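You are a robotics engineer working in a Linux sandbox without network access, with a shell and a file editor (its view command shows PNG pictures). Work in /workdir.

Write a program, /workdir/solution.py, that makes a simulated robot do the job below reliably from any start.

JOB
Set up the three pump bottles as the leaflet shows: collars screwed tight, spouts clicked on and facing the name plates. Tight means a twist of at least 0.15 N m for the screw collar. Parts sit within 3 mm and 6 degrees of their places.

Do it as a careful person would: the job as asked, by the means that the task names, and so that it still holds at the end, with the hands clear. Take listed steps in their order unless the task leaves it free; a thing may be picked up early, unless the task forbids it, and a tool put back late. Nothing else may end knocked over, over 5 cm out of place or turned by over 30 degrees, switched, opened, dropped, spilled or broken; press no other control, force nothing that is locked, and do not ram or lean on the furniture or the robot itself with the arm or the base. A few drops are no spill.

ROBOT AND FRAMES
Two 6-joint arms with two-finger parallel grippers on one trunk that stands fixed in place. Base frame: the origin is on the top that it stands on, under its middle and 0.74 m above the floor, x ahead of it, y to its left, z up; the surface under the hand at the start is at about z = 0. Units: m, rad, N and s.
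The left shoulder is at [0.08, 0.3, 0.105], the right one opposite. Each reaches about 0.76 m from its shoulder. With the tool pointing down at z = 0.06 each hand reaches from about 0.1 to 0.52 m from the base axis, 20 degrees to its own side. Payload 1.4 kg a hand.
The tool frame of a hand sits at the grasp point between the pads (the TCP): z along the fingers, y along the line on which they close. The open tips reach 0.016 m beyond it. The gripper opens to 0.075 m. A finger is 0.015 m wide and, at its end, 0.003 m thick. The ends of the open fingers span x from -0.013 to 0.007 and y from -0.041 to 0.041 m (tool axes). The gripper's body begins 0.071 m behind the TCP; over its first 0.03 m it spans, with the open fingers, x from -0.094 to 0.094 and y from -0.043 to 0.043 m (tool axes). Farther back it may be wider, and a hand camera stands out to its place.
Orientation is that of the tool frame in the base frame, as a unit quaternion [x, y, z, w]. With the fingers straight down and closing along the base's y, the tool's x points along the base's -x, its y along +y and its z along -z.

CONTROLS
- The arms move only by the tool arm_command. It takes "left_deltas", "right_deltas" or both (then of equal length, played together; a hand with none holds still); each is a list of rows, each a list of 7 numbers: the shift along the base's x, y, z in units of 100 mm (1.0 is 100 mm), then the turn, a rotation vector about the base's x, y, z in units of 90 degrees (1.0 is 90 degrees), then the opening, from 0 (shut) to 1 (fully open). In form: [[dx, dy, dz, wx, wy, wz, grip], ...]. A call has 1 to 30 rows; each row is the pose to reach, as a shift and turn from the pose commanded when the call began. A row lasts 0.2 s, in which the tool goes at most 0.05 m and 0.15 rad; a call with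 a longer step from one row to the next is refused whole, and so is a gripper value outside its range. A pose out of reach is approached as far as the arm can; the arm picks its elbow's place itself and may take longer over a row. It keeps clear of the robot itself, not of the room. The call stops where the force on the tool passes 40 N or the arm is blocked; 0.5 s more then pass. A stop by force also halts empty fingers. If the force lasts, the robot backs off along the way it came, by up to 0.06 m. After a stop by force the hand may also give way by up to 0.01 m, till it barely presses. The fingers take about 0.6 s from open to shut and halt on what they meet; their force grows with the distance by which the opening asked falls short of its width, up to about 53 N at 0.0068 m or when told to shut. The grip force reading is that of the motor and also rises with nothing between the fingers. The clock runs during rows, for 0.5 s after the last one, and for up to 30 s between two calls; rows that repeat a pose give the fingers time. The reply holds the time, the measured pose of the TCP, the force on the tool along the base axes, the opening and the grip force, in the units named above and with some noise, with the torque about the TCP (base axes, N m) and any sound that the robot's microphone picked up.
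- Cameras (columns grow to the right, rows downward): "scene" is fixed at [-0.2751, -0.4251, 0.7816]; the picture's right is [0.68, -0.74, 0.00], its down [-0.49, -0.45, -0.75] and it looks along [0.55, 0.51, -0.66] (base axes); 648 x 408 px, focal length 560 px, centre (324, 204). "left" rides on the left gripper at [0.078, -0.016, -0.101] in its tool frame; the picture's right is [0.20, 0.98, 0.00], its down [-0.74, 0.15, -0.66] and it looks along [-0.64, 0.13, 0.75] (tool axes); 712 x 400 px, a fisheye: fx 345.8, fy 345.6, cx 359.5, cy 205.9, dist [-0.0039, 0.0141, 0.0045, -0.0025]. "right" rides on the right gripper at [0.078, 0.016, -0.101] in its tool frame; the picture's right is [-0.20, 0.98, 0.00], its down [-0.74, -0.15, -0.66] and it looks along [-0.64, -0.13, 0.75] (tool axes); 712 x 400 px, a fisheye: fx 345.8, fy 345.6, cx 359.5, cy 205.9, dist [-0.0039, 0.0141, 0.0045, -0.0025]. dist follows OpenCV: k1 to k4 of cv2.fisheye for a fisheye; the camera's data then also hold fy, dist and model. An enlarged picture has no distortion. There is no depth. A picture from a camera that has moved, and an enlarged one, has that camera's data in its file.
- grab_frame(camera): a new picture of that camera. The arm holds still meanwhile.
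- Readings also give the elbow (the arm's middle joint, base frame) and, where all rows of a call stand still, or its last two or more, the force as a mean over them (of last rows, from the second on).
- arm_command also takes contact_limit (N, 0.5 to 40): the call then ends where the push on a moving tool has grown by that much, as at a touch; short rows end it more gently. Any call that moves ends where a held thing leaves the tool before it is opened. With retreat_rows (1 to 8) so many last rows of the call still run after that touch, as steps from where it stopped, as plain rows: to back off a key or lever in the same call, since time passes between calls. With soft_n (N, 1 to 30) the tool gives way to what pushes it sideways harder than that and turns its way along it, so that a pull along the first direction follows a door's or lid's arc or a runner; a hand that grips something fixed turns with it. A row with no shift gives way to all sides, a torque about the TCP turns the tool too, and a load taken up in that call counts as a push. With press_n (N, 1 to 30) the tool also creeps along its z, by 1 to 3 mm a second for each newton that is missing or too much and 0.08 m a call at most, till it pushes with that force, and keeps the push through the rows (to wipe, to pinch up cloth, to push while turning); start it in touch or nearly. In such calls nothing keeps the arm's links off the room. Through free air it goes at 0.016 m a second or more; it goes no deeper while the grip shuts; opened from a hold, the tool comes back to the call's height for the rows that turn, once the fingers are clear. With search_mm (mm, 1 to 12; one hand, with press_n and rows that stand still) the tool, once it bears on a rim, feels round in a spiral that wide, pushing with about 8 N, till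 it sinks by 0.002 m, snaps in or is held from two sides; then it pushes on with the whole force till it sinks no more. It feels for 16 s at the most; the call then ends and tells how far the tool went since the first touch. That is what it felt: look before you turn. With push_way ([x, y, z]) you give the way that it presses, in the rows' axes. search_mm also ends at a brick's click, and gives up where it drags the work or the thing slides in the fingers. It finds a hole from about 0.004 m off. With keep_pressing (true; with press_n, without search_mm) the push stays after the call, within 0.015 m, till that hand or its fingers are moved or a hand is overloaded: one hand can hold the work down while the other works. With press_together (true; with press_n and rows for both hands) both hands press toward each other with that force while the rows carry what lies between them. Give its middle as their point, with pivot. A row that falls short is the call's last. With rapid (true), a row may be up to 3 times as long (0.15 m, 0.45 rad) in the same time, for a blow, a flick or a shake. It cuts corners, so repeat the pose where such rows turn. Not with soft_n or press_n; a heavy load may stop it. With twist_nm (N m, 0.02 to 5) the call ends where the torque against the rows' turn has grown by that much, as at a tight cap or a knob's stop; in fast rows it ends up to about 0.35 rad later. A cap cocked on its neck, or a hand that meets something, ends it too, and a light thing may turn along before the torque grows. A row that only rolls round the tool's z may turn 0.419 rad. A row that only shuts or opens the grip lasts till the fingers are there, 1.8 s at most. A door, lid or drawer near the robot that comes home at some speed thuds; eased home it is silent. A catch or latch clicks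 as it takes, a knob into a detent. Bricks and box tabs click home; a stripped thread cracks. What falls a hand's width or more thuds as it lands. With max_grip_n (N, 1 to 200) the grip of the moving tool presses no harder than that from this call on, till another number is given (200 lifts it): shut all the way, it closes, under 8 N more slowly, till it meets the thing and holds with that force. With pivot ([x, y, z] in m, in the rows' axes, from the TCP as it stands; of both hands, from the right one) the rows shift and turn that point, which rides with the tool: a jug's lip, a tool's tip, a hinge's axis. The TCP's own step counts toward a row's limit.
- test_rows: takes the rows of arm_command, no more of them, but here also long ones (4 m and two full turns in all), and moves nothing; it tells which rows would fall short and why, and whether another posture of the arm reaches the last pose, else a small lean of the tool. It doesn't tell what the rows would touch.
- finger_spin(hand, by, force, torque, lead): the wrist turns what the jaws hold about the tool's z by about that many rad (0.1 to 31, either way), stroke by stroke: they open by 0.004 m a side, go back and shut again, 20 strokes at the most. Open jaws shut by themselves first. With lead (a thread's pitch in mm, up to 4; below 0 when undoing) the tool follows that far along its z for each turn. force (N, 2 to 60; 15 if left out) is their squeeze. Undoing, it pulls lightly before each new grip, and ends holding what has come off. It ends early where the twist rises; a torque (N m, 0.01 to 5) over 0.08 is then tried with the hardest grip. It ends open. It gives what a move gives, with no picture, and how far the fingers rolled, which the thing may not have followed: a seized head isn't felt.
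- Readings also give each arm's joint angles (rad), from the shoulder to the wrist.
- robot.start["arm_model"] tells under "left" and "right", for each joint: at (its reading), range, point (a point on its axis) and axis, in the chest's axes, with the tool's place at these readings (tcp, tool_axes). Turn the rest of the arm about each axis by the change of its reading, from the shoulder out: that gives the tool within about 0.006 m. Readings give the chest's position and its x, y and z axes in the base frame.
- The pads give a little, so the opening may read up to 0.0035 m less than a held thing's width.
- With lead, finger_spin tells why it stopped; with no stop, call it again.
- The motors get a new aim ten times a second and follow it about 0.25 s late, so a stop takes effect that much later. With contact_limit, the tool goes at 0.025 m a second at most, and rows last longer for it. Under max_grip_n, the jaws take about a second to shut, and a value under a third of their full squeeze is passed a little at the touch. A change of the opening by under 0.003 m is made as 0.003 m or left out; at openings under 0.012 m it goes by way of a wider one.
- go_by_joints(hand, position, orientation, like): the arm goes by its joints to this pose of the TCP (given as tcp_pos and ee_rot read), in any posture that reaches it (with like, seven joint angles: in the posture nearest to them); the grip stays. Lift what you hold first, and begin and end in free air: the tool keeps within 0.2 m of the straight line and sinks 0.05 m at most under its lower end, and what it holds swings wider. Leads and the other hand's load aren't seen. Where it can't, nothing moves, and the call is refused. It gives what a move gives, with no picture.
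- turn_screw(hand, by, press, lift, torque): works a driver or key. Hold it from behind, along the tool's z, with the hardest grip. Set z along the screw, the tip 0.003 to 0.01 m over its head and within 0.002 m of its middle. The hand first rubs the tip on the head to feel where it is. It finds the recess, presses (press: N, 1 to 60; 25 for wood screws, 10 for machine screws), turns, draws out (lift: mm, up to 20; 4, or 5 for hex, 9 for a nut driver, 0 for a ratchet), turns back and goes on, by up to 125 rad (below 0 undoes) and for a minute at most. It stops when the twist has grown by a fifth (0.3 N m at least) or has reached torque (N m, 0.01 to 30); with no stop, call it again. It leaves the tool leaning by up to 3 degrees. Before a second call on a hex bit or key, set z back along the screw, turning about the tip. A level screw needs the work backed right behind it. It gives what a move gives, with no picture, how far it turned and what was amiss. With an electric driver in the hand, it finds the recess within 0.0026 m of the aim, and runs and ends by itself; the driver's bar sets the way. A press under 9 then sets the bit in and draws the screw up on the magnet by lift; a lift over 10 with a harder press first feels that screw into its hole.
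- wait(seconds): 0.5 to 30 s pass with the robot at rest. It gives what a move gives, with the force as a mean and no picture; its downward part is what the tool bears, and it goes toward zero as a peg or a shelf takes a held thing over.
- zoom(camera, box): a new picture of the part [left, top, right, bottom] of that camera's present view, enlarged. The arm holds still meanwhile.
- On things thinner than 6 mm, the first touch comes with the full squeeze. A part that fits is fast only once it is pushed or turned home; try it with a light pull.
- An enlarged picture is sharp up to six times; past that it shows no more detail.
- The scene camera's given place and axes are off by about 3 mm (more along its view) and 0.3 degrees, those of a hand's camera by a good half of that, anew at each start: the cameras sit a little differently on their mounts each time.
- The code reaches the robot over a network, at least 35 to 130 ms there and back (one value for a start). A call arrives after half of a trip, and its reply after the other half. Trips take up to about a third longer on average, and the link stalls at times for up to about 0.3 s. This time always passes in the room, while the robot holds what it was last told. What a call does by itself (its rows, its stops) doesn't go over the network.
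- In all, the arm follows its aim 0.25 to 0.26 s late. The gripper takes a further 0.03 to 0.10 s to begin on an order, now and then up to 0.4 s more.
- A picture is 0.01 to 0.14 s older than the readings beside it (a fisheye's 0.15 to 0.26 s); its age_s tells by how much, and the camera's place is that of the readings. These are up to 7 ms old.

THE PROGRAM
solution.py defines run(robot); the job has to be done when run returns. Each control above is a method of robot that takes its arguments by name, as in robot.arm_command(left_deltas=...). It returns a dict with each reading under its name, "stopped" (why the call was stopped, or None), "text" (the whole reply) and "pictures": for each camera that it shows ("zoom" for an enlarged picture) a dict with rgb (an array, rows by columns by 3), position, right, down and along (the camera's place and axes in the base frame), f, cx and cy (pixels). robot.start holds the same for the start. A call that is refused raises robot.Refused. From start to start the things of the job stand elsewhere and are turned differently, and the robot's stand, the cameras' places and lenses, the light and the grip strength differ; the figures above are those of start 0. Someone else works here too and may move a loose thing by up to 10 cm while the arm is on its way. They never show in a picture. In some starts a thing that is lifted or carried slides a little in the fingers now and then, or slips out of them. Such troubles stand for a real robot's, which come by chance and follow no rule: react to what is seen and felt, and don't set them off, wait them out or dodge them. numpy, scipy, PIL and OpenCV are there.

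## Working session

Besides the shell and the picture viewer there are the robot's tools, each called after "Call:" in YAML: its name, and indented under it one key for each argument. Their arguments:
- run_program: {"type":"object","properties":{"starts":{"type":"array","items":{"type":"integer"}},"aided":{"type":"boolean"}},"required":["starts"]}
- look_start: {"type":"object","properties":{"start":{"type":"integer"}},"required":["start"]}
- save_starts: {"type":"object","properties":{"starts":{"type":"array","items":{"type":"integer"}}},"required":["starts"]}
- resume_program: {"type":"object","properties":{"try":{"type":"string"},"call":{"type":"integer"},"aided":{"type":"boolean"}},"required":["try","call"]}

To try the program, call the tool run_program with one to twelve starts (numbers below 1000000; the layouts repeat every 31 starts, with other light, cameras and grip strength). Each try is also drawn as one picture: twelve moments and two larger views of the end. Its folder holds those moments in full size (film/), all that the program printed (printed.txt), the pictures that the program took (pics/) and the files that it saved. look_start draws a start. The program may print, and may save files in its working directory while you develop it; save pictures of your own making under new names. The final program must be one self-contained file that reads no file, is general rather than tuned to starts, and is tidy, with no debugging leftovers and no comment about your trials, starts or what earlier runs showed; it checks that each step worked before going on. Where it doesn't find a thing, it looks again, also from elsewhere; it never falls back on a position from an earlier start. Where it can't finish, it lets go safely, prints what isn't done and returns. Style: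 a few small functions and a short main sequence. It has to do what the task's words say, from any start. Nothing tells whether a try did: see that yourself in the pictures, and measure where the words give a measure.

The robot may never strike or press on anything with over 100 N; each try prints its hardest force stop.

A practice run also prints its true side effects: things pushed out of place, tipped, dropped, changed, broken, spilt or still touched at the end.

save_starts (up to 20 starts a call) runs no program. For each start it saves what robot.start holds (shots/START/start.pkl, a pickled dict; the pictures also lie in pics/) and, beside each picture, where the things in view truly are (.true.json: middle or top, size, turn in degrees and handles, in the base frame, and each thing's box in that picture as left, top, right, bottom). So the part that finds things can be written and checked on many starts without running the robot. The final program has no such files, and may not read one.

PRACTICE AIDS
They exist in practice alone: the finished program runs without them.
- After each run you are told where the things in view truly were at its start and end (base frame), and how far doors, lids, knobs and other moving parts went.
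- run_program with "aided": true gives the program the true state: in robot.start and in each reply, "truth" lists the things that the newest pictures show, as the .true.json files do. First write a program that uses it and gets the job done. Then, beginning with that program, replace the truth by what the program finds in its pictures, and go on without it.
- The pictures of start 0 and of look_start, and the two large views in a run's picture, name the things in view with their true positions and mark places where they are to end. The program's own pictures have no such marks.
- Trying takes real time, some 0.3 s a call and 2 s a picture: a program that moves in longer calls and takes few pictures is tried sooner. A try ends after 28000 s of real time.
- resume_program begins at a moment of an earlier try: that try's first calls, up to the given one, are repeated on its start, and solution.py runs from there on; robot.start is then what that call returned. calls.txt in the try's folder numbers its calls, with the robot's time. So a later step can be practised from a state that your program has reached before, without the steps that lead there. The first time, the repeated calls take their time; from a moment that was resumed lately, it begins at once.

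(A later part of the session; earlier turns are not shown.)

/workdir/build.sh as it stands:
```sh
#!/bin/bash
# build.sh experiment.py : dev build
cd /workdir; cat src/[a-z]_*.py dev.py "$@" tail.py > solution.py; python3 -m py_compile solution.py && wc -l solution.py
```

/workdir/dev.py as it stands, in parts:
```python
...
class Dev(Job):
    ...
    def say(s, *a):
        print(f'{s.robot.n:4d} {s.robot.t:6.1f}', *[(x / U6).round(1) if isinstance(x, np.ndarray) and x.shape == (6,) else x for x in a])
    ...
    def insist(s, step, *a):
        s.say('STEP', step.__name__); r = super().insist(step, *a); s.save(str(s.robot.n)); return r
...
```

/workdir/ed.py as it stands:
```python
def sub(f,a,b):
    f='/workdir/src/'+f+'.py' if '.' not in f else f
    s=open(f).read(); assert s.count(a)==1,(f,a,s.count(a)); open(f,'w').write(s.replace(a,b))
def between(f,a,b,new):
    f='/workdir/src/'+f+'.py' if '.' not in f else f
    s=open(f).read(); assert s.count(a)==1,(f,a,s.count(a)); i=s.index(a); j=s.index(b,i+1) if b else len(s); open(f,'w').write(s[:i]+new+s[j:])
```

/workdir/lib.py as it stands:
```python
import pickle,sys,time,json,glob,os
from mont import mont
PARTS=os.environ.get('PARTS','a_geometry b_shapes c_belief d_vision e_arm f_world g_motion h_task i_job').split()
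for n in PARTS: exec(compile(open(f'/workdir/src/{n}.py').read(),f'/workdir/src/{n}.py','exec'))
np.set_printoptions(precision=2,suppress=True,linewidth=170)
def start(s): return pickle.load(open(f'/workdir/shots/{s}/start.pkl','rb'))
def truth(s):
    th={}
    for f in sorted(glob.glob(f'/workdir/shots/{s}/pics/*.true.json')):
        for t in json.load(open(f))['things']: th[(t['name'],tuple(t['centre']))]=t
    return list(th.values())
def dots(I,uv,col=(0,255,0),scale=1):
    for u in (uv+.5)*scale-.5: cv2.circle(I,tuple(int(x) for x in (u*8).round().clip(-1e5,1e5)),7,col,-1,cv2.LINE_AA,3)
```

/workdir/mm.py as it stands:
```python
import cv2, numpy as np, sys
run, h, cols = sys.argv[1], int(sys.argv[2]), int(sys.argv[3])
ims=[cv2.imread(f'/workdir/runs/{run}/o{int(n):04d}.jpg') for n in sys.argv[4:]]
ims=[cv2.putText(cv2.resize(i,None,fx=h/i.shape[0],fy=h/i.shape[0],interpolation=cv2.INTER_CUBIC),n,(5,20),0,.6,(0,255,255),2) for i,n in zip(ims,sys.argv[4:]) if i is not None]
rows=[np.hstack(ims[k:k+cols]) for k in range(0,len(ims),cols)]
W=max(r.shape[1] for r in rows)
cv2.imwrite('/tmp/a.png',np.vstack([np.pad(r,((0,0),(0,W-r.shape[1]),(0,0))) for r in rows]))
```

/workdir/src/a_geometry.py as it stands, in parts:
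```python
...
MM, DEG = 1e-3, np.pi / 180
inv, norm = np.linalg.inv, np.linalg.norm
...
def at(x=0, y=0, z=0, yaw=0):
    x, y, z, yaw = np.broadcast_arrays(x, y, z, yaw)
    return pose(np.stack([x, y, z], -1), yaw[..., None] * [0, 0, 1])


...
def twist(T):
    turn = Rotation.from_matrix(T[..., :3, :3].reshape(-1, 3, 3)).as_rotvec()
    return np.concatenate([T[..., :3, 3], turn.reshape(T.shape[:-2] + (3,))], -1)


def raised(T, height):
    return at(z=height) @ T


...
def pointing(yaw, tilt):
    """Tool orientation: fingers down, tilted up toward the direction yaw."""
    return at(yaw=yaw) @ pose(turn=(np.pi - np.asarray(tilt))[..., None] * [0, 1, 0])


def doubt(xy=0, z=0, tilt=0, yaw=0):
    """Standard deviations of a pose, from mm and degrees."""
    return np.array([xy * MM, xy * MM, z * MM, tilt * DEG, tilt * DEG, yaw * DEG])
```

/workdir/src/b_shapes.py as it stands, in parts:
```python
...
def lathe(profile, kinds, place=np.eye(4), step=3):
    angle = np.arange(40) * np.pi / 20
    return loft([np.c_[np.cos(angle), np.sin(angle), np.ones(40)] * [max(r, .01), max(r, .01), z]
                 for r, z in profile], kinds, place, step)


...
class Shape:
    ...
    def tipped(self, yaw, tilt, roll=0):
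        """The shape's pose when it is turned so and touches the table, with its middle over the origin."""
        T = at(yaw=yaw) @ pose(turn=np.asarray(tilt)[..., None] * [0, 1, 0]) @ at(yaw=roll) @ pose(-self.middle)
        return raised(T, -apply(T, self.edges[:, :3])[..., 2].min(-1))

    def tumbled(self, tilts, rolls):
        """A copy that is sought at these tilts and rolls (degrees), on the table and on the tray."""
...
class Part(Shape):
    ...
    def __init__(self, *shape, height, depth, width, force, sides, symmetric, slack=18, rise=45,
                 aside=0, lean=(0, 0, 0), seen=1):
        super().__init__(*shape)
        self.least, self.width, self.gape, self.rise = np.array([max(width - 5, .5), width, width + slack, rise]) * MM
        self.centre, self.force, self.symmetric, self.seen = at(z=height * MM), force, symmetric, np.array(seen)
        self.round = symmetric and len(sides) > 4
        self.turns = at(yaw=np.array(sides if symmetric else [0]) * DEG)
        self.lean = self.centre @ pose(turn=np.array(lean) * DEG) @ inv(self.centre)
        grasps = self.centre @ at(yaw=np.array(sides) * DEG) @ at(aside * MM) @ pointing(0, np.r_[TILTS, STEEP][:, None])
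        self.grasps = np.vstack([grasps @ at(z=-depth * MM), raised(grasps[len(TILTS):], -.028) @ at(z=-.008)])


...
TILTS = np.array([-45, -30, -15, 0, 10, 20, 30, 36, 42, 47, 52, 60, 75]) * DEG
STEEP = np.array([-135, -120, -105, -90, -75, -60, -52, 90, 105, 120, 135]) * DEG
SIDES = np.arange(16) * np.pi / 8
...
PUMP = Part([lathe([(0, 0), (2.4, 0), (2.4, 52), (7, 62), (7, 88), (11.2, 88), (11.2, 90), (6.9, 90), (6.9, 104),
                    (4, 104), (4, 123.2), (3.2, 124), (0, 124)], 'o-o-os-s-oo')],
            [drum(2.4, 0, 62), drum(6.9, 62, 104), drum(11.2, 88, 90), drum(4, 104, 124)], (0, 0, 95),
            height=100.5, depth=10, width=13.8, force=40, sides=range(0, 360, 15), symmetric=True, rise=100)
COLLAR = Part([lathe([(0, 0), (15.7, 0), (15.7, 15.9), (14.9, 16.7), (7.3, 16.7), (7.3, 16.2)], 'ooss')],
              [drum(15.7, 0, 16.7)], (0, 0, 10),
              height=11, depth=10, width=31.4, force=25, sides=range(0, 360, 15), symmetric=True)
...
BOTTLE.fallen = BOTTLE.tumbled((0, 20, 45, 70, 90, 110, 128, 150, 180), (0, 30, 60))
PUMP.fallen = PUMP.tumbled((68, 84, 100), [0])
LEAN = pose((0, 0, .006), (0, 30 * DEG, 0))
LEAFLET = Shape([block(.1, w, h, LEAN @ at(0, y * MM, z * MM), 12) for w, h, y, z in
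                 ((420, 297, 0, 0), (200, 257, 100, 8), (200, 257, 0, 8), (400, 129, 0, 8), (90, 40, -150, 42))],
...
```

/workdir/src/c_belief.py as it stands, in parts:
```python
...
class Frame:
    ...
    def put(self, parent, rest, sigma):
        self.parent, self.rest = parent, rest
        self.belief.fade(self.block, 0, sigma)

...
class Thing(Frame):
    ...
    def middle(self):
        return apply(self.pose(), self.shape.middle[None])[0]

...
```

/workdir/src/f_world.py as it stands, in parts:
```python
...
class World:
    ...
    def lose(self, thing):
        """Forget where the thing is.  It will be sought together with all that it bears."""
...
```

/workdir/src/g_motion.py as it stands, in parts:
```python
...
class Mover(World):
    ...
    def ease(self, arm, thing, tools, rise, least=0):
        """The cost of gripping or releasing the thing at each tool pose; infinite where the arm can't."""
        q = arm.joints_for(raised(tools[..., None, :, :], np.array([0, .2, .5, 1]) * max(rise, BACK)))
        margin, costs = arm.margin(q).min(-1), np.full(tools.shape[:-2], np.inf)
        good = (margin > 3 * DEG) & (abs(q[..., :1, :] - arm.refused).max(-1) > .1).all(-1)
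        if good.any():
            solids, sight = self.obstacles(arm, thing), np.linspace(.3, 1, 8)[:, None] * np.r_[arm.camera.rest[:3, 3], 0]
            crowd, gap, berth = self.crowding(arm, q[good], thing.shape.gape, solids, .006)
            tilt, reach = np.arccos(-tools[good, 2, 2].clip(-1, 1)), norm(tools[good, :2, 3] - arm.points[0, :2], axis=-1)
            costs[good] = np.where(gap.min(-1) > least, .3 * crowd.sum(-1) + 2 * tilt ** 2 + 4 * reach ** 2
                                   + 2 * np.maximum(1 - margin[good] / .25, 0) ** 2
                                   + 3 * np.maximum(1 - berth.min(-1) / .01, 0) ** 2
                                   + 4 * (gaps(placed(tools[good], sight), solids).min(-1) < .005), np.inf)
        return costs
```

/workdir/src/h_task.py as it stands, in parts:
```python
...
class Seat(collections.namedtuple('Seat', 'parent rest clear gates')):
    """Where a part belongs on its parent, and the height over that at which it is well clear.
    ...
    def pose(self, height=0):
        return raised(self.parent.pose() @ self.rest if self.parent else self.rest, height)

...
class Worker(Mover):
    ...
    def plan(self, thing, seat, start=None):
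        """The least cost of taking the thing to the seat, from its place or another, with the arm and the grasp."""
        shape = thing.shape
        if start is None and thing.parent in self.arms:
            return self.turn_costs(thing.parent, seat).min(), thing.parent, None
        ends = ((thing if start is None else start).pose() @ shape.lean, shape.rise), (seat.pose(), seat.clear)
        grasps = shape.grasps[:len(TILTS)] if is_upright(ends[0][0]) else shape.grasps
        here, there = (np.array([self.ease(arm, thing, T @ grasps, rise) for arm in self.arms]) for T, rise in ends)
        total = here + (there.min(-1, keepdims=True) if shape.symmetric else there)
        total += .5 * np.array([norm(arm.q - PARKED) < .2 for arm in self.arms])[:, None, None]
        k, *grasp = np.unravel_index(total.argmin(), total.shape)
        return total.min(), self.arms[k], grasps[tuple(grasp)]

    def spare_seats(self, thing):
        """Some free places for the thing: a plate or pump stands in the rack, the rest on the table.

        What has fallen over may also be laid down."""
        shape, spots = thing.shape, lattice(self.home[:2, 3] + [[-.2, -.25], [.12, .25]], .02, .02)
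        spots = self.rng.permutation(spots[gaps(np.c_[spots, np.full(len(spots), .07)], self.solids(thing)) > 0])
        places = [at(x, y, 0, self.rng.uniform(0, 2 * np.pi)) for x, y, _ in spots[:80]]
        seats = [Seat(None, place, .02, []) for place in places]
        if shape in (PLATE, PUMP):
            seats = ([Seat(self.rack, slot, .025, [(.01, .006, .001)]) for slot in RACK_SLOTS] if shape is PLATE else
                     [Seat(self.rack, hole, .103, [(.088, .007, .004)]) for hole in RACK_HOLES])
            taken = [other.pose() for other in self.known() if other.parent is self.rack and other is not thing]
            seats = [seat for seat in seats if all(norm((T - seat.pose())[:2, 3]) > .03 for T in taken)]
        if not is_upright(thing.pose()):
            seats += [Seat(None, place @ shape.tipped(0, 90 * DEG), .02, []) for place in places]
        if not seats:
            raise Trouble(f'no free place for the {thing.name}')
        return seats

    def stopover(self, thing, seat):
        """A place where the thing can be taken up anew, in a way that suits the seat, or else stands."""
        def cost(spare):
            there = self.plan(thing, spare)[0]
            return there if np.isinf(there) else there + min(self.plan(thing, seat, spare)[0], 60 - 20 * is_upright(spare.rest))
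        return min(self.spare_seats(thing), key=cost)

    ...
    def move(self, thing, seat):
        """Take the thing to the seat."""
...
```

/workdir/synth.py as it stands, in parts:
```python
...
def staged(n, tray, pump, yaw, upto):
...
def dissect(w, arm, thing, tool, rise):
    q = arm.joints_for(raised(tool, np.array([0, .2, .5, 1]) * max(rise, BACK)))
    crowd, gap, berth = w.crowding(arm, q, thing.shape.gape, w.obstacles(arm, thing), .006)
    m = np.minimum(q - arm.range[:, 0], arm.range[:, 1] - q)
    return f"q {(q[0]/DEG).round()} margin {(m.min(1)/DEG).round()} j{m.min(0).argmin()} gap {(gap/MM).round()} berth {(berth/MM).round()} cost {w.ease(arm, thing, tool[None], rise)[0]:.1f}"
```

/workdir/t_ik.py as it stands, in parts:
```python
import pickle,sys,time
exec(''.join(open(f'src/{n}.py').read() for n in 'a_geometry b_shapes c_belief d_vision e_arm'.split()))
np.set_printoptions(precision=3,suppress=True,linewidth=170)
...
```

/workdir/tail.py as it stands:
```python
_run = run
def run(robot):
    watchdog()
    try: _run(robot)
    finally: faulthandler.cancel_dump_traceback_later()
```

View /tmp/a.png

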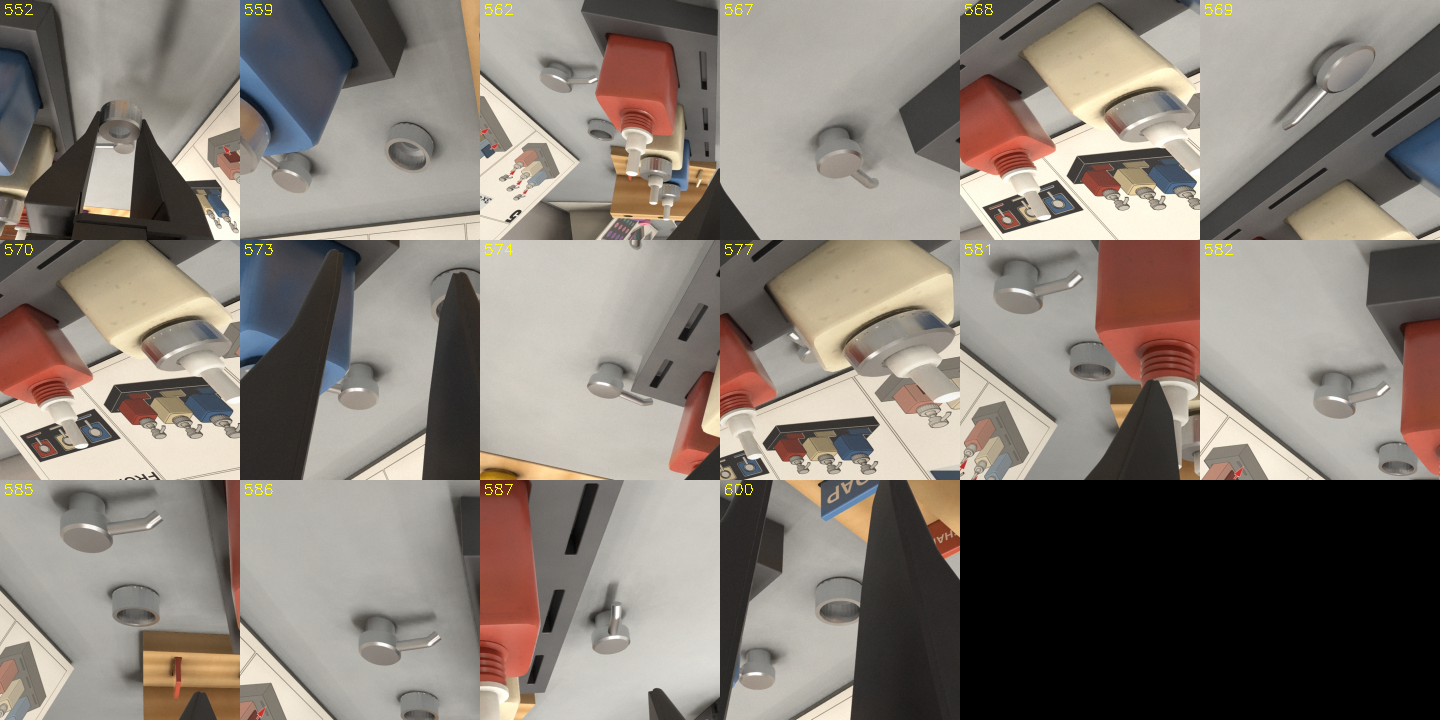

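```bash
cd /workdir && for f in runs/04[1-9]*/printed.txt runs/05[01]*/printed.txt; do awk -v f=$f '/PICK/{p=$4; n++} /Trouble.*(left the tool|slipped)/{split(f,a,"/"); print a[2], p, n}' $f; done | tr '\n' ';'; python3 - <<'E'
from ed import *
sub('b_shapes', "lathe([(0, 0), (15.7, 0), (15.7, 15.9), (14.9, 16.7), (7.3, 16.7), (7.3, 16.2)], 'ooss')", "lathe([(12.5, .5), (12.5, 0), (15.7, 0), (15.7, 15.9), (14.9, 16.7), (7.3, 16.7), (7.3, 16.2)], 'ssoss')")
sub('b_shapes', "        self.grasps = np.vstack([grasps @ at(z=-depth * MM), raised(grasps[len(TILTS):], -.028) @ at(z=-.008)])",
"""        low = raised(grasps[len(TILTS):], -min(28, .4 * height) * MM)
        self.grasps = np.vstack([grasps @ at(z=-depth * MM), low @ at(z=-max(8, depth) * MM)])""")
sub('b_shapes', "PUMP.fallen = PUMP.tumbled((68, 84, 100), [0])\n", "PUMP.fallen = PUMP.tumbled((68, 84, 100), [0])\nCOLLAR.fallen = COLLAR.tumbled((0, 90, 180), [0])\n")
sub('x27.py', "        else:\n", """        elif any(norm(t.middle()[:2] - [.444, .126]) < .01 for t in job.collars):
            c = job.insist(job.install, job.bottles)
            op = job.open_pairs; job.open_pairs = lambda things: [x for x in op(things) if x[1] == c]
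            job.insist(job.install, job.pumps)
            t = max(job.collars, key=lambda t: t.middle()[0])
            for tilt in 90, 180:
                seats = [s._replace(rest=s.rest @ COLLAR.tipped(0, tilt * DEG)) for s in job.spare_seats(t)[:30]]
                seat = min(seats, key=lambda s: job.plan(t, s)[0]); job.say('FLIP', tilt, job.plan(t, seat)[0]); job.move(t, seat)
            job.lose(t); job.say('LOST')
            job.insist(job.install, job.collars)
        else:
""")
E
python3 - <<'E'
from synth import *
w = staged(23, (.34,.06), (.397,.32), -12, 2)
c = w.collars[0]; c.put(None, at(.44,.14) @ COLLAR.tipped(0, np.pi), doubt(.1))
seat = w.seat(COLLAR,'red')
for k in range(3):
    t=time.time(); cost = w.plan(c, seat)[0]; print('direct', cost)
    if np.isfinite(cost): break
    s = w.stopover(c, seat); print(twist(s.pose()), w.plan(c, s)[0], time.time()-t); c.put(None, s.rest, doubt(.1))
E
./build.sh x27.py
```

```text
041_start34 name 14;041_start34 name 14;041_start34 name 14;041_start34 name 14;042_start34  ;045_start47 bottle 2;046_start47 bottle 1;046_start47 bottle 4;046_start47 bottle 6;046_start63 bottle 1;046_start63 bottle 6;046_start63 bottle 8;046_start64 bottle 1;046_start64 bottle 6;046_start64 bottle 9;046_start67 bottle 1;046_start67 bottle 4;046_start67 bottle 7;046_start68 bottle 1;046_start68 bottle 8;046_start70 bottle 1;046_start70 bottle 4;046_start70 bottle 7;046_start71 bottle 1;046_start73 bottle 1;046_start73 bottle 3;046_start73 bottle 5;047_start64 bottle 1;047_start64 bottle 3;047_start64 bottle 5;047_start64 bottle 8;047_start68 bottle 1;047_start71 bottle 1;047_start71 bottle 3;047_start71 bottle 7;047_start73 bottle 1;047_start74 bottle 1;047_start74 bottle 4;047_start74 bottle 6;047_start75 bottle 1;047_start75 bottle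 3;047_start75 bottle 5;047_start75 bottle 8;047_start76 bottle 1;047_start76 bottle 4;047_start77 bottle 1;047_start77 bottle 2;047_start77 bottle 5;048_start96  ;050_start98 bottle 1;direct inf
[0.2  0.13 0.   0.   0.   3.02] inf 93.06338596343994
direct 1.7486880936076519
1947 solution.py
```

```bash
cd /workdir && cat > /tmp/t3.py <<'E'
import sys; sys.path.insert(0,'/workdir')
from synth import *
w = staged(23, (.34,.06), (.397,.32), -12, 2)
c = w.collars[0]; c.put(None, at(.44,.14) @ COLLAR.tipped(0, np.pi), doubt(.1))
AL = np.r_[TILTS,STEEP,STEEP]/DEG
for name,T in (('flipped', c.pose()), ('flipped2', at(.25,.05) @ COLLAR.tipped(0, np.pi)), ('lying', at(.2,.1,0,-1) @ COLLAR.tipped(0, np.pi/2)), ('lying', at(.2,.1,0,2.1) @ COLLAR.tipped(0, np.pi/2))):
    t=time.time()
    e = np.array([w.ease(arm, c, T @ COLLAR.grasps, .045) for arm in w.arms])
    print(name, round(time.time()-t,2), [(i,int(AL[i]), float(e[:,i].min().round(1))) for i in range(len(AL)) if np.isfinite(e[:,i].min())])
T = at(.25,.05) @ COLLAR.tipped(0, np.pi)
for i in (24,25,33,34):
    print(AL[i], max((dissect(w, w.arms[0], c, T @ COLLAR.grasps[i,j], .045) for j in range(24)), key=lambda d: float(d.split('margin [')[1].split('.')[0])))
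E
python3 /tmp/t3.py
```

```text
flipped 0.25 [(24, -135, 3.7)]
flipped2 0.27 [(24, -135, 2.0)]
lying 0.32 [(0, -45, 2.2), (11, 59, 3.3), (12, 75, 0.5), (15, -105, 1.5), (16, -90, 1.0), (17, -75, 0.8), (18, -59, 1.3), (19, -52, 1.6), (20, 90, 0.2), (21, 105, 0.4), (22, 119, 0.8), (26, -105, 1.6), (27, -90, 1.1), (28, -75, 0.9), (29, -59, 1.3), (30, -52, 1.6), (31, 90, 0.2), (32, 105, 0.4), (33, 119, 0.8)]
lying 0.26 [(12, 75, 1.7), (15, -105, 0.5), (16, -90, 0.2), (17, -75, 0.4), (18, -59, 0.8), (19, -52, 2.6), (20, 90, 1.1), (21, 105, 0.9), (22, 119, 1.3), (23, 135, 2.1), (26, -105, 0.5), (27, -90, 0.2), (28, -75, 0.4), (29, -59, 0.8), (30, -52, 2.1), (31, 90, 1.0), (32, 105, 0.8), (33, 119, 1.2), (34, 135, 2.1)]
-135.0 q [ 69.   2. 134.  25. 131.  61.] margin [41. 42. 44. 47.] j2 gap [ 2. 11. 25. 38.] berth [26. 27. 30. 40.] cost 2.1
-119.99999999999999 q [ 77.   4. 140.  14. 147.  65.] margin [31. 31. 31. 31.] j4 gap [-25. -16.  -2.  20.] berth [24. 24. 24. 24.] cost inf
119.99999999999999 q [ 86.  32. 123.  43. 148. -69.] margin [30. 30. 30. 30.] j4 gap [-37. -28. -15.   8.] berth [-13. -10.  -3.   1.] cost inf
135.0 q [ 82.  22. 125.  40. 135. -80.] margin [38. 38. 38. 38.] j3 gap [-8.  1. 15. 33.] berth [20. 21. 24. 35.] cost inf
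```

```bash
cd /workdir && cat > /tmp/t3.py <<'E'
import sys; sys.path.insert(0,'/workdir')
from synth import *
w = staged(23, (.34,.06), (.397,.32), -12, 2)
c = w.collars[0]; c.put(None, at(.44,.14) @ COLLAR.tipped(0, np.pi), doubt(.1))
AL = np.r_[-138:-122:3, 135:150:3]
G = at(z=.0066) @ pointing(np.arange(0,360,15)*DEG, AL[:,None]*DEG) @ at(z=-.01)
for name,T in (('flipped', c.pose()), ('flipped2', at(.25,.05) @ COLLAR.tipped(0, np.pi)), ('lying', at(.2,.1,0,-1) @ COLLAR.tipped(0, np.pi/2)), ('lying', at(.2,.1,0,2.1) @ COLLAR.tipped(0, np.pi/2)), ('lying', at(.25,-.05,0,-2.1) @ COLLAR.tipped(0, np.pi/2)), ('lying', at(.2,.1,0,.5) @ COLLAR.tipped(0, np.pi/2))):
    e = np.array([w.ease(arm, c, T @ G, .045) for arm in w.arms])
    print(name, [(int(AL[i]), float(e[:,i].min().round(1))) for i in range(len(AL)) if np.isfinite(e[:,i].min())])
E
python3 /tmp/t3.py
```

```text
flipped [(-138, 3.5), (-135, 3.7), (-132, 4.0)]
flipped2 [(-138, 1.8), (-135, 2.0), (-132, 2.3), (141, 2.6), (144, 2.0), (147, 1.7)]
lying []
lying [(135, 2.1), (138, 2.4), (141, 2.7)]
lying []
lying [(-126, 2.2), (-123, 1.5), (135, 8.4)]
```

```bash
cd /workdir && sed -i 's/AL = np.r_.*/AL = np.r_[-132:-125:1, 138:144:1]/' /tmp/t3.py && cat >> /tmp/t3.py <<'E'
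for d in (.010,.012):
  for z in (.0066,.005):
    G = at(z=z) @ pointing(np.arange(0,360,15)*DEG, AL[:,None]*DEG) @ at(z=-d)
    for name,T in (('flipped', c.pose()), ('lying', at(.2,.1,0,.5) @ COLLAR.tipped(0, np.pi/2))):
        e = np.array([w.ease(arm, c, T @ G, .045) for arm in w.arms])
        print(d,z,name, [(int(AL[i]), float(e[:,i].min().round(1))) for i in range(len(AL)) if np.isfinite(e[:,i].min())])
E
python3 /tmp/t3.py
```

```text
flipped [(-132, 4.0), (-131, 3.8), (-130, 3.7)]
flipped2 [(-132, 2.3), (-131, 2.4), (-130, 2.6), (139, 3.4), (140, 3.0), (141, 2.6), (142, 2.4), (143, 2.2)]
lying []
lying [(138, 2.4), (139, 2.5), (140, 2.6), (141, 2.7), (142, 2.8)]
lying []
lying [(-128, 3.4), (-127, 2.5), (-126, 2.2)]
0.01 0.0066 flipped [(-132, 4.0), (-131, 3.8), (-130, 3.7)]
0.01 0.0066 lying [(-128, 3.4), (-127, 2.5), (-126, 2.2)]
0.01 0.005 flipped [(-132, 3.6), (-131, 3.6), (-130, 3.4)]
0.01 0.005 lying [(-128, 3.9), (-127, 2.8), (-126, 2.2)]
0.012 0.0066 flipped [(-132, 3.7), (-131, 3.5), (-130, 3.4)]
0.012 0.0066 lying [(-129, 4.3), (-128, 3.0), (-127, 2.1), (-126, 1.7)]
0.012 0.005 flipped [(-132, 3.5), (-131, 3.4), (-130, 3.3), (-129, 3.3)]
0.012 0.005 lying [(-129, 5.0), (-128, 3.5), (-127, 2.4), (-126, 1.8)]
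```

```bash
cd /workdir && python3 - <<'E'
from ed import *
sub('b_shapes', "[-135, -120, -105, -90, -75, -60, -52, 90, 105, 120, 135]", "[-132, -120, -105, -90, -75, -60, -52, 90, 105, 120, 132, 141]")
sub('h_task', "            seats += [Seat(None, place @ shape.tipped(0, 90 * DEG), .02, []) for place in places]",
"""            lying = shape.tipped(0, (95 if shape is COLLAR else 90) * DEG)
            seats += [Seat(None, place @ lying, .02, []) for place in places]""")
sub('h_task', """        here, there = (np.array([self.ease(arm, thing, T @ grasps, rise) for arm in self.arms]) for T, rise in ends)
""", """        here, there = (np.array([self.ease(arm, thing, T @ grasps, rise) for arm in self.arms]) for T, rise in ends)
""")
sub('g_motion', """        good = (margin > 3 * DEG) & (abs(q""", """        good = (margin > 3 * DEG) & (tools[..., 2, 2] < .1) & (abs(q""")
E
./build.sh x27.py
```

```text
1948 solution.py
```

Call:
run_program:
  starts: [23,25,56,24]
  aided: true

```text
start 23: the program ran to its end; ended at 239 s after 115 calls; force stops 0; side effects: none; picture: runs/054_start23/film.png
truly, at the start (base frame, m): blue square bottle middle [0.207, -0.067, 0.052], turned 124.0 degrees; white pump middle [0.458, 0.307, 0.072], turned 78.0 degrees; blue name plate middle [0.382, 0.25, 0.024], turned -102.0 degrees; cream square bottle middle [0.346, -0.205, 0.052], turned 51.0 degrees; white pump middle [0.397, 0.32, 0.072], turned 78.0 degrees; cream name plate middle [0.322, 0.263, 0.024], turned -102.0 degrees; red square bottle middle [0.122, -0.061, 0.052], turned 128.0 degrees; white pump middle [0.337, 0.333, 0.072], turned 78.0 degrees; red name plate middle [0.443, 0.237, 0.024], turned -102.0 degrees; screw collar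 middle [0.152, 0.192, 0.008], turned 39.0 degrees; pump spout middle [0.252, 0.112, 0.011], turned 9.0 degrees; screw collar middle [0.444, 0.126, 0.008], turned 28.0 degrees; pump spout middle [0.287, -0.094, 0.011], turned 75.0 degrees; screw collar middle [0.133, 0.076, 0.008], turned 53.0 degrees; pump spout middle [0.443, 0.037, 0.011], turned -79.0 degrees; drying rack middle [0.388, 0.279, 0.049], turned 78.0 degrees
truly, at the end (base frame, m): blue square bottle middle [0.207, -0.067, 0.052], turned 124.0 degrees; white pump middle [0.458, 0.307, 0.072], turned 78.0 degrees; blue name plate middle [0.382, 0.25, 0.024], turned -102.0 degrees; cream square bottle middle [0.346, -0.205, 0.052], turned 51.0 degrees; white pump middle [0.398, 0.32, 0.072], turned 78.0 degrees; cream name plate middle [0.322, 0.263, 0.024], turned -102.0 degrees; red square bottle middle [0.354, -0.015, 0.06], turned 91.0 degrees; white pump middle [0.355, -0.016, 0.086], turned 45.0 degrees; red name plate middle [0.443, 0.237, 0.024], turned -102.0 degrees; screw collar middle [0.152, 0.192, 0.008], turned 39.0 degrees; pump spout middle [0.252, 0.112, 0.011], turned 9.0 degrees; screw collar middle [0.146, -0.162, 0.016], turned -179.0 degrees; pump spout middle [0.287, -0.094, 0.011], turned 75.0 degrees; screw collar middle [0.133, 0.076, 0.008], turned 53.0 degrees; pump spout middle [0.443, 0.037, 0.011], turned -79.0 degrees; large hair roller middle [0.235, 0.545, 0.031], turned 90.0 degrees
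                                                                                                                                                                                                                                                                                                                                                                                                                                                                                                                                                                                                                                                                                                                                                                                                                                                                                                                                                                                                                                                                                                                                                                                                                                                                                                                                                                                                                                                                                                                                                                                                                                                                                                                                                                                                                                                                                                                                                                                                                                                                                                                                                                                                                                                                                                                                                                                                                                                                                                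                                                                                                  -

start 25: the program ran to its end; ended at 225 s after 107 calls; force stops 0; side effects: none; picture: runs/054_start25/film.png
truly, at the start (base frame, m): blue square bottle middle [0.423, -0.294, 0.052], turned -103.0 degrees; white pump middle [0.431, -0.131, 0.072], turned 76.0 degrees; blue name plate middle [0.353, -0.186, 0.024], turned -104.0 degrees; cream square bottle middle [0.409, -0.561, 0.052], turned -21.0 degrees; white pump middle [0.371, -0.116, 0.072], turned 76.0 degrees; cream name plate middle [0.293, -0.171, 0.024], turned -104.0 degrees; red square bottle middle [0.012, -0.567, 0.052], turned -167.0 degrees; white pump middle [0.31, -0.101, 0.072], turned 76.0 degrees; red name plate middle [0.413, -0.201, 0.024], turned -104.0 degrees; pump spout middle [0.227, -0.61, 0.011], turned -99.0 degrees; screw collar middle [0.201, -0.418, 0.008], turned -108.0 degrees; pump spout middle [0.316, -0.571, 0.011], turned 7.0 degrees; screw collar middle [0.196, -0.298, 0.008], turned 77.0 degrees; pump spout middle [0.348, -0.638, 0.011], turned 87.0 degrees; roller heater middle [0.285, 0.28, 0.045], turned -90.0 degrees; leaflet middle [0.584, 0.28, 0.133], turned -90.0 degrees
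truly, at the end (base frame, m): blue square bottle middle [0.303, -0.315, 0.06], turned -90.0 degrees; white pump middle [0.431, -0.131, 0.072], turned 76.0 degrees; blue name plate middle [0.252, -0.316, 0.038], turned -90.0 degrees; cream square bottle middle [0.409, -0.561, 0.052], turned -21.0 degrees; white pump middle [0.371, -0.116, 0.072], turned 76.0 degrees; cream name plate middle [0.293, -0.171, 0.024], turned -104.0 degrees; red square bottle middle [0.012, -0.567, 0.052], turned -167.0 degrees; white pump middle [0.309, -0.099, 0.072], turned 72.0 degrees; screw collar middle [0.142, -0.128, 0.008], turned 178.0 degrees; pump spout middle [0.227, -0.61, 0.011], turned -99.0 degrees; screw collar middle [0.201, -0.418, 0.008], turned -108.0 degrees; pump spout middle [0.316, -0.571, 0.011], turned 7.0 degrees; screw collar middle [0.196, -0.298, 0.008], turned 77.0 degrees; pump spout middle [0.348, -0.638, 0.011], turned 87.0 degrees; clear lid middle [0.3, 0.53, 0.049], turned 0.0 degrees; bottle caddy middle [0.29, -0.39, 0.017], turned -90.0 degrees
                                                                                                                                                                                                                                                                                                                                                                                                                                                                                                                                                                                                                                                                                                                                                                                                                                                                                                                                                                                                                                                                                                                                                                                                                                                                                                                                                                  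                                                                                                                                                                                                                                                                                                                                                                                                                                                                                                                                                                                                                                                                                                                                                                                                                                                                                                                                                                                                                                                                                                                                                                                                                                -

start 56: the program ran to its end; ended at 227 s after 120 calls; force stops 0; side effects: none; picture: runs/054_start56/film.png
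truly, at the start (base frame, m): blue square bottle middle [0.423, -0.294, 0.052], turned -103.0 degrees; white pump middle [0.431, -0.131, 0.072], turned 76.0 degrees; blue name plate middle [0.353, -0.186, 0.024], turned -104.0 degrees; cream square bottle middle [0.409, -0.561, 0.052], turned -21.0 degrees; white pump middle [0.371, -0.116, 0.072], turned 76.0 degrees; cream name plate middle [0.293, -0.171, 0.024], turned -104.0 degrees; red square bottle middle [0.012, -0.567, 0.052], turned -167.0 degrees; white pump middle [0.31, -0.101, 0.072], turned 76.0 degrees; red name plate middle [0.413, -0.201, 0.024], turned -104.0 degrees; screw collar middle [0.142, -0.128, 0.008], turned 178.0 degrees; pump spout middle [0.227, -0.61, 0.011], turned -99.0 degrees; screw collar middle [0.201, -0.418, 0.008], turned -108.0 degrees; pump spout middle [0.316, -0.571, 0.011], turned 7.0 degrees; screw collar middle [0.196, -0.298, 0.008], turned 77.0 degrees; pump spout middle [0.348, -0.638, 0.011], turned 87.0 degrees; roller heater middle [0.285, 0.28, 0.045], turned -90.0 degrees
truly, at the end (base frame, m): blue square bottle middle [0.303, -0.315, 0.06], turned -90.0 degrees; white pump middle [0.431, -0.131, 0.072], turned 76.0 degrees; blue name plate middle [0.252, -0.318, 0.044], turned -89.0 degrees; cream square bottle middle [0.409, -0.561, 0.052], turned -21.0 degrees; white pump middle [0.371, -0.116, 0.072], turned 76.0 degrees; cream name plate middle [0.293, -0.171, 0.024], turned -104.0 degrees; red square bottle middle [0.012, -0.567, 0.052], turned -167.0 degrees; white pump middle [0.31, -0.101, 0.072], turned 76.0 degrees; red name plate middle [0.413, -0.201, 0.024], turned -104.0 degrees; screw collar middle [0.142, -0.128, 0.008], turned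 178.0 degrees; pump spout middle [0.227, -0.61, 0.011], turned -99.0 degrees; screw collar middle [0.201, -0.418, 0.008], turned -108.0 degrees; pump spout middle [0.316, -0.571, 0.011], turned 7.0 degrees; screw collar middle [0.132, -0.242, 0.008], turned 79.0 degrees; pump spout middle [0.348, -0.638, 0.011], turned 87.0 degrees; clear lid middle [0.3, 0.53, 0.049], turned 0.0 degrees
                                                                                                                                                                                                                                                                                                                                                                                                                                                                                                                                                                                                                                                                                                                                                                                                                                                                                                                                                                                                                                                                                                                                                                                                                                                                                                                                                                                                                                                                                                                                                                                                                                                                                                                                                                                                                                                                                                                                                                                                                                                                                        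                                                                                                                                                                                                                                                                                                                                                                                                                                                                                                          -

start 24: the program ran to its end; ended at 429 s after 216 calls; force stops 0; side effects: none; picture: runs/054_start24/film.png
truly, at the start (base frame, m): blue square bottle middle [0.274, -0.248, 0.052], turned -99.0 degrees; white pump middle [0.446, 0.221, 0.072], turned 96.0 degrees; blue name plate middle [0.391, 0.143, 0.024], turned -84.0 degrees; cream square bottle middle [0.438, -0.209, 0.052], turned 171.0 degrees; white pump middle [0.384, 0.214, 0.072], turned 96.0 degrees; cream name plate middle [0.329, 0.136, 0.024], turned -84.0 degrees; red square bottle middle [0.448, -0.32, 0.052], turned -97.0 degrees; white pump middle [0.322, 0.208, 0.072], turned 96.0 degrees; red name plate middle [0.453, 0.149, 0.024], turned -84.0 degrees; screw collar middle [0.163, 0.176, 0.008], turned -26.0 degrees; pump spout middle [0.241, 0.172, 0.011], turned 101.0 degrees; screw collar middle [0.201, -0.115, 0.008], turned 157.0 degrees; pump spout middle [0.467, 0.013, 0.011], turned -123.0 degrees; screw collar middle [0.236, 0.058, 0.008], turned 26.0 degrees; pump spout middle [0.139, -0.113, 0.011], turned 148.0 degrees; medium hair roller middle [0.363, 0.311, 0.031], turned 90.0 degrees
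truly, at the end (base frame, m): blue square bottle middle [0.274, -0.248, 0.052], turned -99.0 degrees; white pump middle [0.446, 0.221, 0.072], turned 96.0 degrees; blue name plate middle [0.391, 0.143, 0.024], turned -84.0 degrees; cream square bottle middle [0.438, -0.209, 0.052], turned 171.0 degrees; white pump middle [0.384, 0.214, 0.072], turned 96.0 degrees; cream name plate middle [0.329, 0.136, 0.024], turned -84.0 degrees; red square bottle middle [0.354, -0.115, 0.06], turned -92.0 degrees; white pump middle [0.354, -0.115, 0.086], turned 10.0 degrees; red name plate middle [0.453, 0.149, 0.024], turned -84.0 degrees; screw collar middle [0.163, 0.176, 0.008], turned -26.0 degrees; pump spout middle [0.241, 0.172, 0.011], turned 101.0 degrees; screw collar middle [0.354, -0.115, 0.109], turned 146.0 degrees; pump spout middle [0.34, -0.111, 0.149], turned -104.0 degrees; screw collar middle [0.236, 0.058, 0.008], turned 26.0 degrees; pump spout middle [0.139, -0.113, 0.011], turned 148.0 degrees; large hair roller middle [0.235, 0.445, 0.031], turned 90.0 degrees
                                                                                                                                                                                                                                                                                                                                                                                                                                                                                                                                                                                                                                                                                                                                                                                                                                                                                                                                                                                                                                                                                                                                                                                                                                                                                                                                                         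                                                                                                                                                                                                                                                                                                                                                                                                                                                                                                                                                                                                                                                                                                                                                                                                                                                                                                                                                                                                                                                                                                                                                                                                                                         -
```

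```bash
cd /workdir && for s in 24 23; do echo == $s; grep -v "^FINAL\|^- \| look " runs/054_start$s/printed.txt | tail -14 | cut -c1-230; done; grep -A12 "STEP face" runs/054_start24/printed.txt | grep look | cut -c1-200; for s in 25 56; do echo == $s; sed -n '/PICK name/,$p' runs/054_start$s/printed.txt | grep -v "^FINAL\|^- \| look " | cut -c1-230; done
```

```text
== 24
 189  385.9   clasp [ 0.6  0.3 -0.  -0.1 -0.4 -0. ] w 24.6
 200  401.6   lined [0. 0.] [ 0.2  0.2  4.7 -0.1 -0.2 -0.7] | TRUE [ 338. -111.  164.] foot 152 yaw -104 tilt 1 est [ 349. -107.]
 202  404.6   entered [-0.7 -0.5 -7.6  1.7 -1.3 -0.7] | TRUE [ 340. -110.  152.] foot 140 yaw -104 tilt 2 est [ 350. -107.]
 203  407.2   press 10 lag [-0.   2.   2.1  2.9 -1.2 -0.1] F [1. 1. 9.] w 24.6
 204  409.1   press 15 lag [-0.1  3.3  3.1  4.6 -1.9  0. ] F [ 1.  0. 14.] w 24.6
 205  410.9   press 20 lag [ 0.   4.4  4.2  5.8 -2.4  0.1] F [-0. -0. 19.] w 24.6
   [206 arm_command] heard: snap
 206  412.8   press 25 lag [ 0.   5.1  4.9  7.3 -3.1  0.1] F [ 0.  0. 21.] w 24.6
 210  417.8   SITS spout [-0.5  0.   0.2  0.  -0.2 -0.2] | TRUE [ 340. -111.  149.] foot 138 yaw -104 tilt 0 est [ 350. -107.]
 210  417.8 CHECKPOINT 210
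 210  417.8 STEP _face
 214  422.4   FACED 0.1 | TRUE [ 340. -111.  149.] foot 138 yaw -104 tilt 0 est [ 349. -107.]
 214  422.4 CHECKPOINT 214
 216  428.6 END cpu 96 real 465
== 23
    ~~~~~~~~~^^^^^^^^^^^^^^^^^^^^^^^
  File "solution.py", line 1038, in lift
    self.glide(arm, tools[0], tools[reachable - 1], speed=.3)
    ~~~~~~~~~~^^^^^^^^^^^^^^^^^^^^^^^^^^^^^^^^^^^^^^^^^^^^^^^
  File "solution.py", line 1031, in glide
    self.drive(arm, np.vstack([np.linspace(arm.q, path[0], 8), path]), speed, **options)
    ~~~~~~~~~~^^^^^^^^^^^^^^^^^^^^^^^^^^^^^^^^^^^^^^^^^^^^^^^^^^^^^^^^^^^^^^^^^^^^^^^^^^
  File "solution.py", line 1022, in drive
    self.send(arm, np.vstack([commands] + [commands[-1]] * 3), **options)
    ~~~~~~~~~^^^^^^^^^^^^^^^^^^^^^^^^^^^^^^^^^^^^^^^^^^^^^^^^^^^^^^^^^^^^
  File "solution.py", line 1008, in send
    raise Trouble(self.reply['stopped'])
<run_path>.Trouble: stopped in row 7 (right hand): the held thing left the tool; the commanded pose is now the measured one
 115  239.4 END cpu 93 real 282
== 25
  54  117.7 PICK name plate [ 352. -181.    8.] right tilt 10 cpu 47
  60  133.8   clasp [-0.2 -0.3  0.3  0.4 -0.4 -0.1] w 44.2
  68  152.1   lowered [-1.6  0.2 -0.8  0.7  0.4 -0.3] lag [-0.3  1.1  1.  -1.5 -0.9 -0.5] F [1. 1. 5.] w 44.2
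  72  158.3   SITS name plate [-0.4 -0.2 -0.7 -0.  -0.3 -0. ] | TRUE [  89. -633.   16.] foot 0 yaw -159 tilt 0 est [  90. -632.]
  72  158.3 PICK name plate [  90. -632.   -1.] right tilt 30 cpu 56
  81  174.0   clasp [ 0.2  0.5  0.1  0.4  1.2 -0.9] w 3.2
  93  196.2   lined [-0.  0.] [ 1.1  0.6  3.4 -0.5 -0.7  0.6] | TRUE [ 254. -314.   54.] foot 37 yaw -89 tilt 1 est [ 255. -311.]
  96  201.4   entered [ 0.5 -0.8 -5.9 -3.7  1.7  1.5] | TRUE [ 254. -315.   44.] foot 27 yaw -89 tilt 5 est [ 255. -311.]
  98  204.6   lowered [ 0.2 -0.5  0.2 -0.3 -0.1 -0.1] lag [-0.3 -1.1  0.9 -0.7 -0.8 -0.5] F [4. 5. 0.] w 2.9
 101  208.9   SITS name plate [-0.6 -1.6 -0.3 -0.2 -0.1 -0.8] | TRUE [ 252. -316.   38.] foot 22 yaw -90 tilt 0 est [ 253. -313.]
 106  224.8   LEAN 0.9 [ 0.2 -0.5  0.   0.  -2.   0. ] | TRUE [ 252. -316.   38.] foot 22 yaw -90 tilt 0 est [ 253. -312.]
 106  224.8 CHECKPOINT 106
 107  224.8 END cpu 67 real 246
== 56
  59  110.5 PICK name plate [ 354. -183.    8.] right tilt 10 cpu 52
  65  127.5   clasp [ 0.6 -0.3  1.5  0.2 -0.2  0.2] w 44.1
  73  145.1   lowered [-0.2  0.6 -0.9 -0.4  0.1 -0.2] lag [ 0.3  0.4  0.8 -0.6 -0.7 -0.7] F [-1. -0.  3.] w 44.1
  76  149.3   SITS name plate [-0.2  0.2 -0.3  0.1 -0.2  0.1] | TRUE [  91. -494.   16.] foot 0 yaw 179 tilt 0 est [  91. -492.]
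  76  149.3 PICK name plate [  91. -492.   -0.] right tilt 15 cpu 61
  82  161.7   clasp [ 0.2  1.9  0.7 -0.2  0.1 -0.1] w 3.2
  91  177.9   SLID name plate [-1.4  4.3 -4.9  0.  -4.3 -0.1] | TRUE [ 252. -315.   54.] foot 38 yaw -90 tilt 1 est [ 251. -308.]
  94  182.6   SLID name plate [-0.3  0.6 -4.8 -0.   0.  -0.2] | TRUE [ 255. -318.   59.] foot 43 yaw -88 tilt 2 est [ 253. -311.]
  98  188.4   lined [-0.  0.] [ 1.8  0.1  5.2  0.1 -3.5  1.1] | TRUE [ 255. -320.   64.] foot 48 yaw -88 tilt 2 est [ 253. -313.]
 100  191.4   entered [-2.1 -1.4 -4.9 -1.3  0.3  1.6] | TRUE [ 252. -321.   54.] foot 38 yaw -88 tilt 5 est [ 251. -314.]
 110  204.8   lowered [-2.3 -2.1  1.9 -0.6  0.4  0.2] lag [-0.4  1.7  1.9 -4.1 -4.1  0.3] F [ 1.  2. 13.] w 2.9
 114  210.4   SITS name plate [-0.4  0.4 -0.1 -0.  -0.4  1.2] | TRUE [ 252. -318.   44.] foot 22 yaw -89 tilt 19 est [ 252. -312.]
 119  226.1   LEAN 1.0 [ 0.2  0.1  0.   0.  -2.2  0. ] | TRUE [ 252. -318.   44.] foot 22 yaw -89 tilt 19 est [ 252. -313.]
 119  226.1 CHECKPOINT 119
 120  226.1 END cpu 75 real 264
```

```bash
cd /workdir && grep -A5 "STEP _face" runs/054_start24/printed.txt | grep look | cut -c1-200; sed -n '/82  161.7/,$p' runs/054_start56/printed.txt | grep look | sed 's/tr[0-9]* fi/fi/; s/\(pu\|co\|sp\|ra\)[0-9]*[?!]* //g' | cut -c1-130; python3 mm.py 054_start24 270 3 212 213 214; cp /tmp/a.png /tmp/b.png;  python3 mm.py 054_start56 270 4 84 88 91 94 100 114 117 119; python3 -c "
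import cv2,numpy as np
a,b=cv2.imread('/tmp/b.png'),cv2.imread('/tmp/a.png');W=max(a.shape[1],b.shape[1])
cv2.imwrite('/tmp/a.png',np.vstack([np.pad(x,((0,0),(0,W-x.shape[1]),(0,0))) for x in (a,b)]))"
```

```text
 212   look r w [ 0.1  0.1 -0.3  0.  -0.1  0. ] tr89 fi96 fi89 tr99 ra94 bo96 bo95 bo89 pu67 pu86 pu77 co85 sp83 na96 na79 na96
 213   look s z  tr97 bo78 bo86 pu0? co0? sp12! ~sp12! sp12!
 214   look r z [ 0.   0.2  0.1  0.  -0.  -0. ] fi100 bo69 bo74 pu38? co92
  84   look r z [-0.4 -0.5 -0.4 -0.1  0.1 -0.1] fi100 fi90 tr86 bo89 na96
  87   look r w [-0.4  0.1  0.4 -0.2 -0.2 -0. ] fi79 fi82 tr100 ~bo87 na59 na92
  88   look r z [ 0.1  0.1 -0.   0.  -0.   0. ] fi95 fi88 tr93 bo76 na78 ~na97 na78 na100
  90   look s z  tr92 na100
  91   look r z [-0.4 -0.1  0.2 -0.1 -0.1 -0. ] fi96 fi87 tr92 bo80 na80 ~na97 na97
  94   look r z [-0.2  0.  -0.1  0.   0.1  0. ] fi98 fi91 tr94 bo77 na100
  98   look r z [ 0.1 -0.2 -0.4  0.   0.   0.1] fi99 fi92 tr94 bo79 na97
 100   look r z [ 0.2 -0.2  0.2 -0.  -0.1 -0. ] fi95 fi92 tr79 bo90 na100
 102   look r z [ 0.2  0.6 -0.1 -0.1  0.  -0. ] fi99 fi89 tr76 bo83 na100
 104   look r z [ 0.  -0.1  0.  -0.   0.  -0. ] fi95 fi91 tr83 bo86 na100
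 106   look r z [ 0.2  0.2  0.1 -0.   0.  -0. ] fi100 fi91 tr59 bo84 na100
 108   look r z [ 0.1  0.1 -0.1  0.   0.1 -0. ] fi98 fi89 tr77 bo73 na100
 110   look r z [ 0.3 -0.   0.  -0.   0.1 -0. ] fi100 fi92 tr67 bo79 na100
 114   look r w [-1.  -0.6 -0.1  0.2 -0.2  0. ] fi87 fi77 tr94 ~bo80 na98 na100
 117   look s z  tr98 bo94 na90 na58
 119   look s z  tr98 bo97 na90 na55
```

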